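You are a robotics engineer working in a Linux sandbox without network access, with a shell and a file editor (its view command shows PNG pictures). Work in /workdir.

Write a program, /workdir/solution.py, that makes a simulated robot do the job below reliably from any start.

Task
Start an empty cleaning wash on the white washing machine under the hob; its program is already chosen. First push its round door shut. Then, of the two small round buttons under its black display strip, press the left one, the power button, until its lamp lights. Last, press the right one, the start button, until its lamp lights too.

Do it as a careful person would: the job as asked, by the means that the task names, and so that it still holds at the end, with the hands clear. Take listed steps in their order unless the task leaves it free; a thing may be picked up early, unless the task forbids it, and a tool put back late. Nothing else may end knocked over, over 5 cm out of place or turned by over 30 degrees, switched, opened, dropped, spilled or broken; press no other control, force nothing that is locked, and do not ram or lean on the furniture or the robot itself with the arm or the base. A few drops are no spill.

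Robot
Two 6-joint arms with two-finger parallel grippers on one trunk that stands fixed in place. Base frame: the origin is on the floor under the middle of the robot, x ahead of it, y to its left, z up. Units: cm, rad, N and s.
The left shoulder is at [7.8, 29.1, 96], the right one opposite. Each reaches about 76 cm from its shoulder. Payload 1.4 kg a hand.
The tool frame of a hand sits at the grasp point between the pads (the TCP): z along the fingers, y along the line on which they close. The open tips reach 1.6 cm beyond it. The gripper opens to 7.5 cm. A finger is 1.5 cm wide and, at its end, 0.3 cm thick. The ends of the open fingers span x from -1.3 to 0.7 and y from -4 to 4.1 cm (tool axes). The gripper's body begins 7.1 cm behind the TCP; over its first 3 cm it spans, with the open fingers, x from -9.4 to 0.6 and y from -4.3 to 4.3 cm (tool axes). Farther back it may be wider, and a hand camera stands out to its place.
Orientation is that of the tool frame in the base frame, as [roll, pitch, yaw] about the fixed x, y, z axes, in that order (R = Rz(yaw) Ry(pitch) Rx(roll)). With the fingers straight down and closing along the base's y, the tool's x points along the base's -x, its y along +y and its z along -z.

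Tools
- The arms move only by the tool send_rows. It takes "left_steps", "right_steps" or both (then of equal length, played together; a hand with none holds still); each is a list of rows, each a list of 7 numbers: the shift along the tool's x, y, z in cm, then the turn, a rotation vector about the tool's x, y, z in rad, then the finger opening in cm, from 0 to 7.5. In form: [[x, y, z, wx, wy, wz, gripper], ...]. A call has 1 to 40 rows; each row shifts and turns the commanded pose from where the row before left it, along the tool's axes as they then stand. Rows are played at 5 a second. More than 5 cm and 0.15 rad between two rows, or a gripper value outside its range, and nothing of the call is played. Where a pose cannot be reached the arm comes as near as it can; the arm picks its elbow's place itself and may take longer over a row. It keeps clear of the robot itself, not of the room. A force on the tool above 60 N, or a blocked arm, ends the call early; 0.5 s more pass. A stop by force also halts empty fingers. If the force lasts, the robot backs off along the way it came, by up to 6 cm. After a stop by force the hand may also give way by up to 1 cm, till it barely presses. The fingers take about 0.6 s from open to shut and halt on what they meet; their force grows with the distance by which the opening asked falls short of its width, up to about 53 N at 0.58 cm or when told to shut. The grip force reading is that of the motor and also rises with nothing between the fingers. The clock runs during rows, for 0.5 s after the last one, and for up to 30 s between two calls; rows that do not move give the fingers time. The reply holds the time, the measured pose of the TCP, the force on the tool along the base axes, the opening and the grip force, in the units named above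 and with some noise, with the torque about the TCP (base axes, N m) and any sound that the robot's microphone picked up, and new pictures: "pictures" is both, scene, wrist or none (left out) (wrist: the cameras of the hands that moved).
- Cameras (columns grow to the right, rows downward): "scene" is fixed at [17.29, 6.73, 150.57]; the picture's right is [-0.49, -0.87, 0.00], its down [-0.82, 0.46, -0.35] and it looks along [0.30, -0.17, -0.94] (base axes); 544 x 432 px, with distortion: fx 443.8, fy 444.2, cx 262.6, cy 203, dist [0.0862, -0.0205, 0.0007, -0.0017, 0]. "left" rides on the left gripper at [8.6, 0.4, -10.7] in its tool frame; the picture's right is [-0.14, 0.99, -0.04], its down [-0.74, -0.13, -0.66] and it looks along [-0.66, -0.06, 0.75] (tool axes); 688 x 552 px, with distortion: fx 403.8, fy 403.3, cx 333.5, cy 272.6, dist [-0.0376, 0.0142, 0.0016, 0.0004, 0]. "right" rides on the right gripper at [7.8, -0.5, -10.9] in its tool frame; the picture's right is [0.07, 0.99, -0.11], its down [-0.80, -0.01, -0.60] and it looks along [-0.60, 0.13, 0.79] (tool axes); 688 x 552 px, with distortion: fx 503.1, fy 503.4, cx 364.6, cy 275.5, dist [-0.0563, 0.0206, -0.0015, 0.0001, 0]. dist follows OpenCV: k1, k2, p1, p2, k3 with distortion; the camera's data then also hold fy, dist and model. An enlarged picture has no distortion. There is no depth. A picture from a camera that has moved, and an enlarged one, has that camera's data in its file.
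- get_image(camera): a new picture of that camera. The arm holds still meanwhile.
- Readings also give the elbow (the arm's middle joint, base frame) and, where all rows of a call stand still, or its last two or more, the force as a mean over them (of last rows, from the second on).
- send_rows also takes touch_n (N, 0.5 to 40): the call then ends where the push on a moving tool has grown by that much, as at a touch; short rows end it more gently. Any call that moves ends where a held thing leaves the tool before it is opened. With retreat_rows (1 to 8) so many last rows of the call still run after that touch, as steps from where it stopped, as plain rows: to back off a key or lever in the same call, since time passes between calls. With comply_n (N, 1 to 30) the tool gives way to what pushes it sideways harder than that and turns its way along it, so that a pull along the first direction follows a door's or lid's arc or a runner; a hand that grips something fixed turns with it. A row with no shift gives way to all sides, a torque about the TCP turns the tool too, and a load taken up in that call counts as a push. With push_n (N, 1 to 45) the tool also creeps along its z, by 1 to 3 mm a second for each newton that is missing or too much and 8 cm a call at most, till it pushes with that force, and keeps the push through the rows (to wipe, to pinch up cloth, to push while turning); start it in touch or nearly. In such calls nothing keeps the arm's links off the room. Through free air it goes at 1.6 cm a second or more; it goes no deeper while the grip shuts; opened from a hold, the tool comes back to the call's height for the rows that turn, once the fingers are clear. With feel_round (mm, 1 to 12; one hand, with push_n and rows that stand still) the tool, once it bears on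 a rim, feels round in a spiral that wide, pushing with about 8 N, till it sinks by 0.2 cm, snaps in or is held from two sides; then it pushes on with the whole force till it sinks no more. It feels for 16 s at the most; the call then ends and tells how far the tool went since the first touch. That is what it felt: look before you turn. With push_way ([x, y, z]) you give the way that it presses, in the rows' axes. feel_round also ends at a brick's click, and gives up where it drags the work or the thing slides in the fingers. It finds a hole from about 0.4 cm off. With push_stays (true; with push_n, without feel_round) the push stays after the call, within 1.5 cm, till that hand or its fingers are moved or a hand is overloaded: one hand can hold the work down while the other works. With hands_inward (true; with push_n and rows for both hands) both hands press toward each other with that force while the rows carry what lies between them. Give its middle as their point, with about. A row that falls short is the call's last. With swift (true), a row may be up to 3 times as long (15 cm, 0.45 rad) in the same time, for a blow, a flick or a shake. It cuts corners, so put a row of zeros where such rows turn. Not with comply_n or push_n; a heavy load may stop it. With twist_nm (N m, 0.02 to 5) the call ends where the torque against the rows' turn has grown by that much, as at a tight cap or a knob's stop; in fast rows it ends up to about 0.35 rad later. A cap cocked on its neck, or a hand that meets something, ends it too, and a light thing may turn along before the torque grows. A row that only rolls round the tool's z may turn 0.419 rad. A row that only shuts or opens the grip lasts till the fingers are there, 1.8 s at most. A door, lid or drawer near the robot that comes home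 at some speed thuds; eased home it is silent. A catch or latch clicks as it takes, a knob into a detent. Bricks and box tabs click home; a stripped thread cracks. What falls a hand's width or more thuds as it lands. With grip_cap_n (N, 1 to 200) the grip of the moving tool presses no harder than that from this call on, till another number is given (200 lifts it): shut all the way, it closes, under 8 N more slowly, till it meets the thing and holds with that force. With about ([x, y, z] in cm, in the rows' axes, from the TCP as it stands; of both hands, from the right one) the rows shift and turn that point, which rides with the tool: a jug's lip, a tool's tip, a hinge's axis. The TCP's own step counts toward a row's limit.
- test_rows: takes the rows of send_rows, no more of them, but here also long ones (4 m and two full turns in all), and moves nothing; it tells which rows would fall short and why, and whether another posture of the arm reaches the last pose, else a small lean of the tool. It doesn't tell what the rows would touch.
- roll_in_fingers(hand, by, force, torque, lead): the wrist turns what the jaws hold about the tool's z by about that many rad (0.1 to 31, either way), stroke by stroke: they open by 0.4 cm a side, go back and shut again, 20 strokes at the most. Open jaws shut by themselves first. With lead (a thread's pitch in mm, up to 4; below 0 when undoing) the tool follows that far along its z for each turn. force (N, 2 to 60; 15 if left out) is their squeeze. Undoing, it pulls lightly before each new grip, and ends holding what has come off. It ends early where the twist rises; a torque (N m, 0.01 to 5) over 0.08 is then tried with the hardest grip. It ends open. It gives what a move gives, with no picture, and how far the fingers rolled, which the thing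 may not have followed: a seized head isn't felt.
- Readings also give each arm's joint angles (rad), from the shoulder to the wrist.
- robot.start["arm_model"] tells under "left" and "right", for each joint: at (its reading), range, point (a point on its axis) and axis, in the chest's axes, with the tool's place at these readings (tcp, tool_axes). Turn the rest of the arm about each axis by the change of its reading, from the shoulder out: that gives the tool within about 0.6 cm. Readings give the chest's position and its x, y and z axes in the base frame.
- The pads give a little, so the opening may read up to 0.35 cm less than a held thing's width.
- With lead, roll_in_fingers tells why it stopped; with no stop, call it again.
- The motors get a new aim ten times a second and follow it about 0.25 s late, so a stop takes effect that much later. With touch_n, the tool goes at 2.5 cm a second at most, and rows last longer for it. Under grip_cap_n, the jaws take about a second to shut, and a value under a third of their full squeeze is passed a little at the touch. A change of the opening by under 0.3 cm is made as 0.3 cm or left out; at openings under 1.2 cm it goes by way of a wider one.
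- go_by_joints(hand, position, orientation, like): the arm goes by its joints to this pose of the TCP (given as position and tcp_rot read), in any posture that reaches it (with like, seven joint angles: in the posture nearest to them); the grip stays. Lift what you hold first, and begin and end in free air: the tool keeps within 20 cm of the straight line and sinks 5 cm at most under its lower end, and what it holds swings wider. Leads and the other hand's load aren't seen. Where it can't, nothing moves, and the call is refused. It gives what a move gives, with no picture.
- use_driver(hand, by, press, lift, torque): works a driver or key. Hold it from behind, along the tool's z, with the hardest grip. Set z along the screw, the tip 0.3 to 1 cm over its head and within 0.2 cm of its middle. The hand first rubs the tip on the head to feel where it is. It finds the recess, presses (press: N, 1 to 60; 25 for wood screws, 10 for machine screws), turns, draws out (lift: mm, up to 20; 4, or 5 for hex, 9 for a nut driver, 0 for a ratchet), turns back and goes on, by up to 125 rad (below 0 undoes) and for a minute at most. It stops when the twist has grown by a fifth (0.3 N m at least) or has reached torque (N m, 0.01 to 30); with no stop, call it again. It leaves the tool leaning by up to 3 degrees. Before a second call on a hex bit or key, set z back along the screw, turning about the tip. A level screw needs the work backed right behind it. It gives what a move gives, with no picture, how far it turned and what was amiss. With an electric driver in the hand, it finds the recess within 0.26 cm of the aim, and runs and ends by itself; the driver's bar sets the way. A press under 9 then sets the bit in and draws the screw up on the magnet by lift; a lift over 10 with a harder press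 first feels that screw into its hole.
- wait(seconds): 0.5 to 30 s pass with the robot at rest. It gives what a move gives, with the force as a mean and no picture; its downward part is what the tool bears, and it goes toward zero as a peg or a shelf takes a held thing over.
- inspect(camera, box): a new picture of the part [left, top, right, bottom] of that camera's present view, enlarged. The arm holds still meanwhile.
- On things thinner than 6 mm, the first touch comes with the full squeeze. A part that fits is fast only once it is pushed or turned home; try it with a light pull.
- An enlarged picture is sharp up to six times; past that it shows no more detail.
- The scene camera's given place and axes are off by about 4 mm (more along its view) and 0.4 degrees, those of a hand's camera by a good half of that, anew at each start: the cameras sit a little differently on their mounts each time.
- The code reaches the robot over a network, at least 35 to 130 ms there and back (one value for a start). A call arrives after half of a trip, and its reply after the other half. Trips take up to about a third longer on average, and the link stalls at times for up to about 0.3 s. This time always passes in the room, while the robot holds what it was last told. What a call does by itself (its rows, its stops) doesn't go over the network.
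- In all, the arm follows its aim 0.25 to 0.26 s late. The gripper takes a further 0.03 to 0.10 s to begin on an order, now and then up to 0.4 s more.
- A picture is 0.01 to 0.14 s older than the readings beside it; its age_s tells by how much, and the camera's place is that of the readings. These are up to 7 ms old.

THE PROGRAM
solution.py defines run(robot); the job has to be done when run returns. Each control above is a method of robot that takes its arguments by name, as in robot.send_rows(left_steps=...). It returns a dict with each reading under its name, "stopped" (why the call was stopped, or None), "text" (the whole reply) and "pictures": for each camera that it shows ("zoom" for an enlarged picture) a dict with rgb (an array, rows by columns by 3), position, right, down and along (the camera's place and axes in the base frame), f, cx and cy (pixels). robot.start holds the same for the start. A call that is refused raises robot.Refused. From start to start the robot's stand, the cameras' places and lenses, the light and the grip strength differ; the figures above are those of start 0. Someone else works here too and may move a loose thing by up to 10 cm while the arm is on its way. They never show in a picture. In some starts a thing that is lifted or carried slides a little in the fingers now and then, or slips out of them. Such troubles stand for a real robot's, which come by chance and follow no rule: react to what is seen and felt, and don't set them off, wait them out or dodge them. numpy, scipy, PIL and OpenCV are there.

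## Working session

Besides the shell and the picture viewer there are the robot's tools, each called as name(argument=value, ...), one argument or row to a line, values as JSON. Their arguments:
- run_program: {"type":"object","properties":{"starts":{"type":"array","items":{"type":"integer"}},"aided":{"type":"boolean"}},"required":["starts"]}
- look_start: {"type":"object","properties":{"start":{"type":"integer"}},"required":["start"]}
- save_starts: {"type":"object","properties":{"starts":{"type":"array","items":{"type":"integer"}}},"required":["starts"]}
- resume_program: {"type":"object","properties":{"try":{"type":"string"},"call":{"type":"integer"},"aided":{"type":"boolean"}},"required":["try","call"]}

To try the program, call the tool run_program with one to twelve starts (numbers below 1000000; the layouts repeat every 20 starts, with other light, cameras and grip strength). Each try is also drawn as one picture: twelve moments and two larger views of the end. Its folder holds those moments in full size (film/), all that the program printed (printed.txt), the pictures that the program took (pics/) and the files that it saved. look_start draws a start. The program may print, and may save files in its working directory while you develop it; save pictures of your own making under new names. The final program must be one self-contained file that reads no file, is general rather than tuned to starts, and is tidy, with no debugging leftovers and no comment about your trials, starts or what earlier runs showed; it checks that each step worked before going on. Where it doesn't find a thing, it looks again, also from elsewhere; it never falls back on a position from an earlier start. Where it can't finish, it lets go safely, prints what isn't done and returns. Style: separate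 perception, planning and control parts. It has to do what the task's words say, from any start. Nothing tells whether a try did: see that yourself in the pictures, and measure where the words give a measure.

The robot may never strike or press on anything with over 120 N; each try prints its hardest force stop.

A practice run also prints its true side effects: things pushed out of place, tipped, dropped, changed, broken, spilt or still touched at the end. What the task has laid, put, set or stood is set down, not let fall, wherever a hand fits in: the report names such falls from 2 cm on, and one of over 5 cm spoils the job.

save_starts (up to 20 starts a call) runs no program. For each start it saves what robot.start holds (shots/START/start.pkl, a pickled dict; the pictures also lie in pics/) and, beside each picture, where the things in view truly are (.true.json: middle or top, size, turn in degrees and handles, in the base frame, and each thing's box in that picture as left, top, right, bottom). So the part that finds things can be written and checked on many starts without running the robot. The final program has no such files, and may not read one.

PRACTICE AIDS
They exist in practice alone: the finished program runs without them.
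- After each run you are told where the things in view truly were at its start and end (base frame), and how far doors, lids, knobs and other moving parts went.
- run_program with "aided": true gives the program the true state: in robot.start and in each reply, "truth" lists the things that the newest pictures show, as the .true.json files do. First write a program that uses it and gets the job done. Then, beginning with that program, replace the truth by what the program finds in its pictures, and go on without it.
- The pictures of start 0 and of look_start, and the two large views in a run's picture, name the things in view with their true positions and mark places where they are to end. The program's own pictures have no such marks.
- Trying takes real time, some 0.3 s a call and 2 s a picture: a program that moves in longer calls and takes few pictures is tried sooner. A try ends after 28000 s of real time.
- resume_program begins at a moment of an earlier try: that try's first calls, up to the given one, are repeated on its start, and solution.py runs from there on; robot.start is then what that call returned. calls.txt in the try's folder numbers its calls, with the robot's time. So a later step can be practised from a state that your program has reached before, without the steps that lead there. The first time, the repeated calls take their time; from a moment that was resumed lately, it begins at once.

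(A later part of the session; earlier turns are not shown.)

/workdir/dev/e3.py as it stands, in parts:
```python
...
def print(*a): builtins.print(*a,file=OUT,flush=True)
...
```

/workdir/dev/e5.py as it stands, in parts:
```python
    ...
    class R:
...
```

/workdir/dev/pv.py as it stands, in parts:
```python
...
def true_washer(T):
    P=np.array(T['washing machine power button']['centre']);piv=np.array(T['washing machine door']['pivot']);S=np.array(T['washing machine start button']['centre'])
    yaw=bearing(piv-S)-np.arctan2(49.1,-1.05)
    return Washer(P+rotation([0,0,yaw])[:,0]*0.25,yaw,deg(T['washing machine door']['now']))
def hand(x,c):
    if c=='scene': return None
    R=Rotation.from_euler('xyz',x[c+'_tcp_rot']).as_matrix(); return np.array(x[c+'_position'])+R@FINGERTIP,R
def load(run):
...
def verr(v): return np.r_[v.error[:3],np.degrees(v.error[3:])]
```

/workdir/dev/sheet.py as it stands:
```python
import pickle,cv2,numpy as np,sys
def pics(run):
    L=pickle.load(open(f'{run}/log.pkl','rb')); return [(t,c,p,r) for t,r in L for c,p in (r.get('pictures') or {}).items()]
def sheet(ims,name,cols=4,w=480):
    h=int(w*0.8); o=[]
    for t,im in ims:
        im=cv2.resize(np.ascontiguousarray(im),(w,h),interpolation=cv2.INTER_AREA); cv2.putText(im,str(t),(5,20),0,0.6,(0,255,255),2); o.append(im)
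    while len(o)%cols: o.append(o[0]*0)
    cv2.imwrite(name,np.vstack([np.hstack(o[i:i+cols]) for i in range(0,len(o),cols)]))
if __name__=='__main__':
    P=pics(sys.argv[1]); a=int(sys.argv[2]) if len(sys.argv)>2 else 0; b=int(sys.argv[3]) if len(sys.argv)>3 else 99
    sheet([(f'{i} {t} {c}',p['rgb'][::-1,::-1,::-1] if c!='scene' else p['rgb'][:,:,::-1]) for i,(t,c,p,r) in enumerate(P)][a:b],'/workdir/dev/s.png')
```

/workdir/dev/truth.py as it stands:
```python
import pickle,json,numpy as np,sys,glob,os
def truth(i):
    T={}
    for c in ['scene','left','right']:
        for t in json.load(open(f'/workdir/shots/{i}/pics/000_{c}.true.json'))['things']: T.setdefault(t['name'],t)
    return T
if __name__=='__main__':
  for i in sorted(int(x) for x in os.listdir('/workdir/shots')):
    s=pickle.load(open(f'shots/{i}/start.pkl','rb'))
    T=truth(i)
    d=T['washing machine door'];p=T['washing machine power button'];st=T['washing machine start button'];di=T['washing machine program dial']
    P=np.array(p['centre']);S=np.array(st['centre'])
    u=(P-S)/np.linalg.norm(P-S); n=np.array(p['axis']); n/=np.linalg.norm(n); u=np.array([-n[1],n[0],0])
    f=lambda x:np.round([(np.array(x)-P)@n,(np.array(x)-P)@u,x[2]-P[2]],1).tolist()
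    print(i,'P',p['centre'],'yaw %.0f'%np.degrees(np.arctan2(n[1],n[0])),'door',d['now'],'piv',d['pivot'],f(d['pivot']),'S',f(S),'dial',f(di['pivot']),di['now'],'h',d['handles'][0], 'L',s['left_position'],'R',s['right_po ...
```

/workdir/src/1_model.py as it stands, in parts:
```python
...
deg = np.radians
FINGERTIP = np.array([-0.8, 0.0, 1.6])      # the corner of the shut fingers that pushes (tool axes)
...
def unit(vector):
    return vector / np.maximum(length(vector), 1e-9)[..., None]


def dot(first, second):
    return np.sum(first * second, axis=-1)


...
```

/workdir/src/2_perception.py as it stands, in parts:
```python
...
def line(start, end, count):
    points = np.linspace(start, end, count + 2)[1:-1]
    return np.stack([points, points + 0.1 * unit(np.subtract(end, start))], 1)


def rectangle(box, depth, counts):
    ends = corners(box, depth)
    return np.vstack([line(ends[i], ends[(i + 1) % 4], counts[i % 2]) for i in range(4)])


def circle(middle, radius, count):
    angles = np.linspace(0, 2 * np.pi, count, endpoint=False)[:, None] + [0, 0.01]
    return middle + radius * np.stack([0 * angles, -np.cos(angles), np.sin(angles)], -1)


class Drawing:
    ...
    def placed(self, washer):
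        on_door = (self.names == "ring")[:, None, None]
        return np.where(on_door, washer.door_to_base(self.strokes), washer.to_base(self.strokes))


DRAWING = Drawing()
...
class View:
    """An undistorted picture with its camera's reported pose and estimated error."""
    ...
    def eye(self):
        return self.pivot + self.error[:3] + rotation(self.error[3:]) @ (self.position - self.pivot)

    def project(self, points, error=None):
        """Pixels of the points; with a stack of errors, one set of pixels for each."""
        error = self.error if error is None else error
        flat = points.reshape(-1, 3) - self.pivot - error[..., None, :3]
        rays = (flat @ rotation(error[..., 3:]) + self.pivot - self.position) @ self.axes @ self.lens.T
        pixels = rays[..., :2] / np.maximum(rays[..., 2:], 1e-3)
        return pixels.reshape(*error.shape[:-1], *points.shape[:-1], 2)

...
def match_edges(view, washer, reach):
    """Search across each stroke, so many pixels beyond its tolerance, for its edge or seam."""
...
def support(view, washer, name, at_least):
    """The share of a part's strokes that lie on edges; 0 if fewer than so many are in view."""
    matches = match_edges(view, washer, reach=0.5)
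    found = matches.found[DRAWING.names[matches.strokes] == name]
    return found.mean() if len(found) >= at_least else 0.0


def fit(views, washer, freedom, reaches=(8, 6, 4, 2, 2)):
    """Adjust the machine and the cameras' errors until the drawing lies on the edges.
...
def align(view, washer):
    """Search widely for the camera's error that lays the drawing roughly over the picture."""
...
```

View /workdir/dev/s.png

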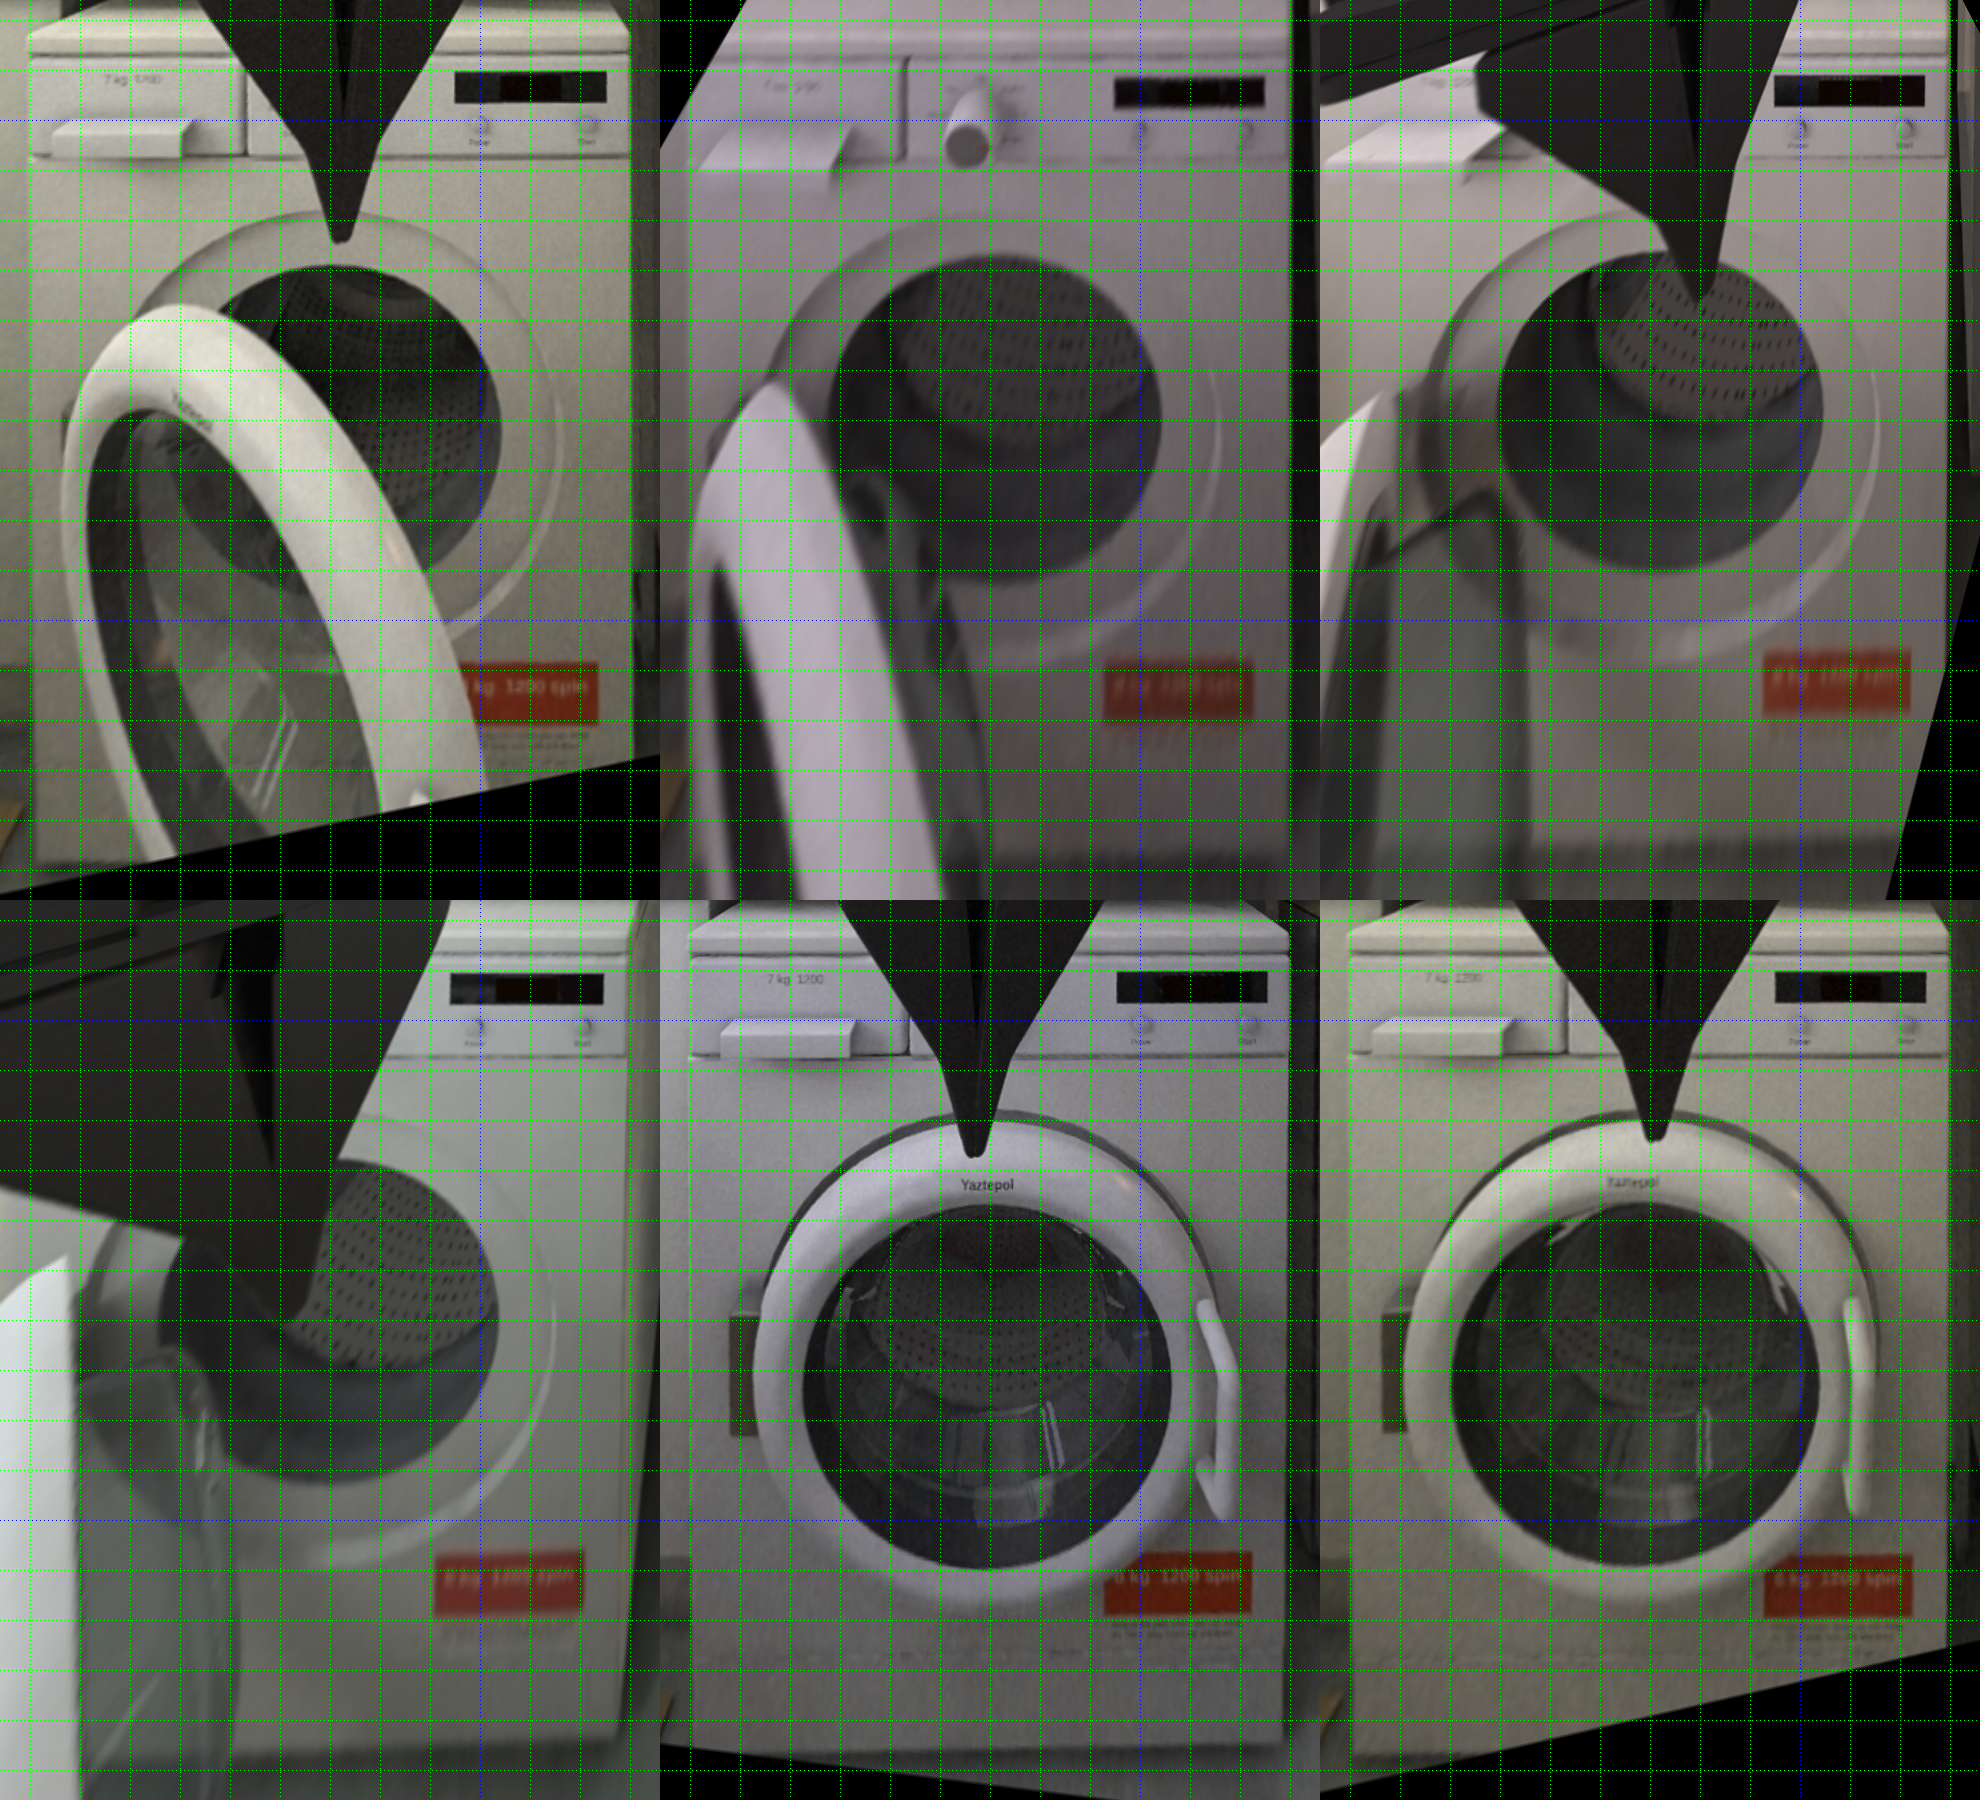

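```bash
cd /workdir && cat > dev/ba.py <<'E'
from pv import *
import pv
P0=dict(sx=0.,sl=2.5,sr=-12.5,st=5.1,sb=2.0, lx=.5,ll=3.6,lr=-11.3,lt=-53.6,lb=-59.8, ex=.5,ey=-14.5, dx=1.5,dy=15.5,dz=-31.85,dr=16.5, rx=-2.5,ry=0.,rz=0.,rr=17.2, ax=.3,az=-3.4,bx=.3,bz=6.4,cx=.3,cy=23.5, kx=-.45,kr=.75)
def strokes(v):
    p=type('P',(),dict(zip(P0,v)))
    return [("strip", 0.03, rectangle((p.sl,p.sr,p.st,p.sb), p.sx, (7, 24))),("label", 0.15, rectangle((p.ll,p.lr,p.lt,p.lb), p.lx, (3, 8))),
            ("side", 0.5, line([p.ex, p.ey, 5], [p.ex, p.ey, -60], 22)),("drum", 0.3, circle([p.dx,p.dy,p.dz], p.dr, 48)),("ring", 0.3, circle([p.rx,p.ry,p.rz], p.rr, 72)),
            ("seam", 0.25, line([p.ax, 45, p.az], [p.ax, -14, p.az], 40)),("seam", 0.25, line([p.bx, 45, p.bz], [p.bx, -14, p.bz], 30)),("seam", 0.15, line([p.cx,p.cy, 6], [p.cx,p.cy, -3], 8)),
            ("button",0.08,np.vstack([circle([p.kx,y,0],p.kr,10)[:,::-1] for y in (0,-10.5)]))]
def setd(v):
    parts=strokes(v); DRAWING.strokes=np.vstack([s for _,_,s in parts]); DRAWING.names=np.array([n for n,_,s in parts for _ in s]); DRAWING.softness=np.array([n for _,n,s in parts for _ in s])
x=np.array(list(P0.values())); x0=x.copy(); setd(x)
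V=[]
for run in sys.argv[1:]:
    for t,c,p,h,T in load(run):
        if t.endswith('held') or t=='start': continue
        V.append((View(p,h),T,t))
for i in range(40):
    V.append((View(pickle.load(open(f'shots/{i}/start.pkl','rb'))['pictures']['scene']),true_washer(truth(i)),'scene'))
G=[]
for v,T,t in V:
    align(v,T); fit([v],T,np.zeros(6))
    if support(v,T,'strip',25)>.9 or support(v,T,'ring',15)>.8: G.append((v,T,t))
    elif t!='scene': print('dropped',t,verr(v))
print(len(G),'views')
sp=np.array([0.02 if k=='kx' else 1. for k in P0])
for it in range(6):
    H=np.diag(1/sp**2); g=(x0-x)/sp**2; S=[np.vstack([s for _,_,s in strokes(x+d)]) for d in np.vstack([0*x,1e-3*np.eye(len(x))])]; res={}
    for v,T,t in G:
        DRAWING.strokes=S[0]; fit([v],T,np.zeros(6),(4,2)); m=match_edges(v,T,4 if it<3 else 2)
        def r(e): return dot(v.project(DRAWING.placed(T)[m.strokes,0],e)-m.pixels,m.normals)*m.found/m.tolerances
        r0=r(v.error); A=np.array([r(v.error+d)-r0 for d in 1e-3*np.diag(v.spread)]).T/1e-3; B=[]
        for s in S[1:]: DRAWING.strokes=s; B.append((r(v.error)-r0)/1e-3)
        B=np.array(B).T; w=1/(1+(r0/(2 if it<3 else 1))**2)**2
        Haa=A.T*w@A+np.eye(6); Hab=A.T*w@B; ga=-A.T*w@r0-v.error/v.spread
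        H+=B.T*w@B-Hab.T@np.linalg.solve(Haa,Hab); g+=-B.T*w@r0-Hab.T@np.linalg.solve(Haa,ga)
        for n in set(DRAWING.names): res.setdefault(str(n),[]).extend(r0[(DRAWING.names[m.strokes]==n)&m.found])
    x=x+np.linalg.solve(H,g); setd(x)
    print(it,{k:round(float(np.median(np.abs(q)))*1.48,2) for k,q in sorted(res.items())})
print({k:round(float(a),2) for k,a in zip(P0,x)}); print(np.sqrt(np.diag(np.linalg.inv(H))))
for v,T,t in G:
    if t!='scene': print(t,verr(v))
print('scene mean',np.mean([verr(v) for v,T,t in G if t=='scene'],0))
E
python3 dev/ba.py runs/009_start0 runs/009_start18 runs/009_start2
```

```text
dropped start_near [ 0.27  1.08 -1.73 -2.98  1.66  1.56]
72 views
0 {'button': 8.4, 'drum': 0.86, 'label': 0.48, 'ring': 0.31, 'seam': 0.87, 'side': 0.47, 'strip': 0.57}
1 {'button': 8.22, 'drum': 0.24, 'label': 0.43, 'ring': 0.21, 'seam': 0.43, 'side': 0.18, 'strip': 0.55}
2 {'button': 7.87, 'drum': 0.22, 'label': 0.43, 'ring': 0.21, 'seam': 0.39, 'side': 0.18, 'strip': 0.55}
3 {'button': 4.96, 'drum': 0.22, 'label': 0.43, 'ring': 0.22, 'seam': 0.34, 'side': 0.18, 'strip': 0.55}
4 {'button': 4.95, 'drum': 0.22, 'label': 0.43, 'ring': 0.21, 'seam': 0.3, 'side': 0.18, 'strip': 0.55}
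5 {'button': 4.9, 'drum': 0.22, 'label': 0.43, 'ring': 0.21, 'seam': 0.29, 'side': 0.18, 'strip': 0.55}
{'sx': -0.06, 'sl': 2.44, 'sr': -12.55, 'st': 5.12, 'sb': 1.98, 'lx': 0.24, 'll': 3.51, 'lr': -11.54, 'lt': -53.98, 'lb': -60.42, 'ex': 0.4, 'ey': -14.98, 'dx': 1.32, 'dy': 15.01, 'dz': -31.96, 'dr': 17.0, 'rx': -2.49, 'ry': -0.49, 'rz': -0.08, 'rr': 17.11, 'ax': 0.25, 'az': -3.54, 'bx': 0.3, 'bz': 6.74, 'cx': -0.0, 'cy': 23.26, 'kx': -0.45, 'kr': 0.77}
[0.03 0.02 0.02 0.02 0.01 0.05 0.05 0.04 0.14 0.15 0.05 0.03 0.04 0.04 0.09 0.03 0.04 0.04 0.08 0.03 0.03 0.02 0.03 0.03 0.07 0.05 0.02 0.01]
search [-0.5   0.14  0.92  0.14 -1.82  0.58]
survey [ 0.22 -0.59  0.19 -4.25 -1.29  2.58]
survey [-0.13 -0.07  0.67 -0.18 -1.99 -0.06]
survey [ 0.1   0.21 -0.11 -0.14  0.    0.18]
survey [ 0.18 -0.59  0.2  -4.28 -1.3   2.57]
survey [-0.12 -0.17  0.72 -0.12 -1.95  0.03]
survey [ 0.1   0.18 -0.16 -0.14 -0.    0.21]
latch [-0.32 -0.1   0.24 -5.16  0.39 -0.8 ]
latched [-0.33 -0.09  0.24 -5.22  0.41 -0.78]
survey [ 0.07 -0.56  0.3  -4.31 -1.34  2.59]
survey [-0.17 -0.18  0.67 -0.1  -2.    0.07]
survey [ 0.06  0.21 -0.11 -0.14 -0.01  0.21]
power_far [-0.73  0.29  1.    0.22 -0.83  0.35]
power_near [-0.81  0.21  0.89  0.29 -0.81  0.24]
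power_after [-1.01  0.03  0.91  0.25 -0.75  0.18]
start_far [-0.8   0.34  0.86  0.35 -0.55  0.35]
start_near [-0.95  0.05  0.84  0.02 -0.67  0.44]
start_after [-0.8   0.34  0.83  0.26 -0.59  0.36]
search [-0.01  0.28 -0.26 -0.45  2.95  3.5 ]
survey [ 0.14 -0.76  0.07 -1.23  2.6   2.03]
survey [-0.03  0.46 -0.29  0.53  1.4   3.71]
survey [-0.04  0.12 -0.24  0.3   0.21  0.05]
survey [ 0.17 -0.85  0.   -1.2   2.65  2.09]
survey [-0.01  0.31 -0.21  0.67  1.33  3.83]
survey [-0.07 -0.03 -0.12  0.42  0.18  0.06]
latch [ 0.46 -0.46 -0.74 -4.1   3.15  0.34]
latched [ 0.57 -0.57 -0.66 -3.51  3.18  0.45]
survey [ 0.1  -0.78  0.07 -1.27  2.6   2.1 ]
survey [-0.03  0.26 -0.21  0.73  1.34  3.84]
survey [-0.04  0.02 -0.21  0.36  0.18 -0.01]
power_far [ 0.42 -0.04 -0.34 -0.33  4.    1.65]
power_near [ 0.35 -0.15 -0.39 -0.36  4.09  1.74]
power_after [ 0.24 -0.26 -0.47 -0.94  3.76  2.02]
start_far [ 0.41  0.01 -0.39  0.14  3.98  1.67]
start_after [ 0.38 -0.02 -0.42  0.16  4.07  1.82]
search [ 0.55 -0.   -1.19  1.91  1.02 -2.15]
survey [ 0.2  -0.21  0.21 -1.62 -2.69 -0.07]
survey [-0.08  0.68 -0.59  1.64  1.77 -2.73]
survey [-0.05  0.23  0.11  0.61 -0.01 -0.66]
scene mean [-0.03  0.01 -0.04  0.02  0.04 -0.03]
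```

```bash
cd /workdir && cat > dev/t3.py <<'E'
from pv import *
ims=[]
for run in ('runs/009_start2','runs/009_start0'):
    L=pickle.load(open(f'{run}/log.pkl','rb'))
    for t,x in L:
        if 'left_position' in x: last=x
        if t=='search' and x.get('pictures'):
            v=View(x['pictures']['left'],hand(last,'left')); tip,R=hand(last,'right'); o=tip-R@FINGERTIP
            v.error=np.r_[0.55,0,-1.19,deg([1.91,1.02,-2.15])] if run[-1]=='2' else np.r_[-.5,.14,.92,deg([.14,-1.82,.58])]
            print(unit(v.eye-o)@R)
            X,z=np.meshgrid(np.linspace(-7,5,720),np.linspace(-8,4,720)); px=v.project(np.stack([X,0*X,z],-1)@R.T+o)
            w=np.clip(1.5*cv2.remap(v.rgb,np.float32(px),None,2)[:,:,::-1],0,255).astype(np.uint8).copy()
            for g in range(0,720,60): w[g,::3]=(0,255,0) if g!=480 else (0,0,255); w[::3,g]=(0,255,0) if g!=420 else (0,0,255)
            ims.append(w)
cv2.imwrite('dev/s.png',np.hstack(ims))
E
python3 dev/t3.py
```

```text
[-0.04  0.99  0.17]
[-0.02  0.99  0.14]
```

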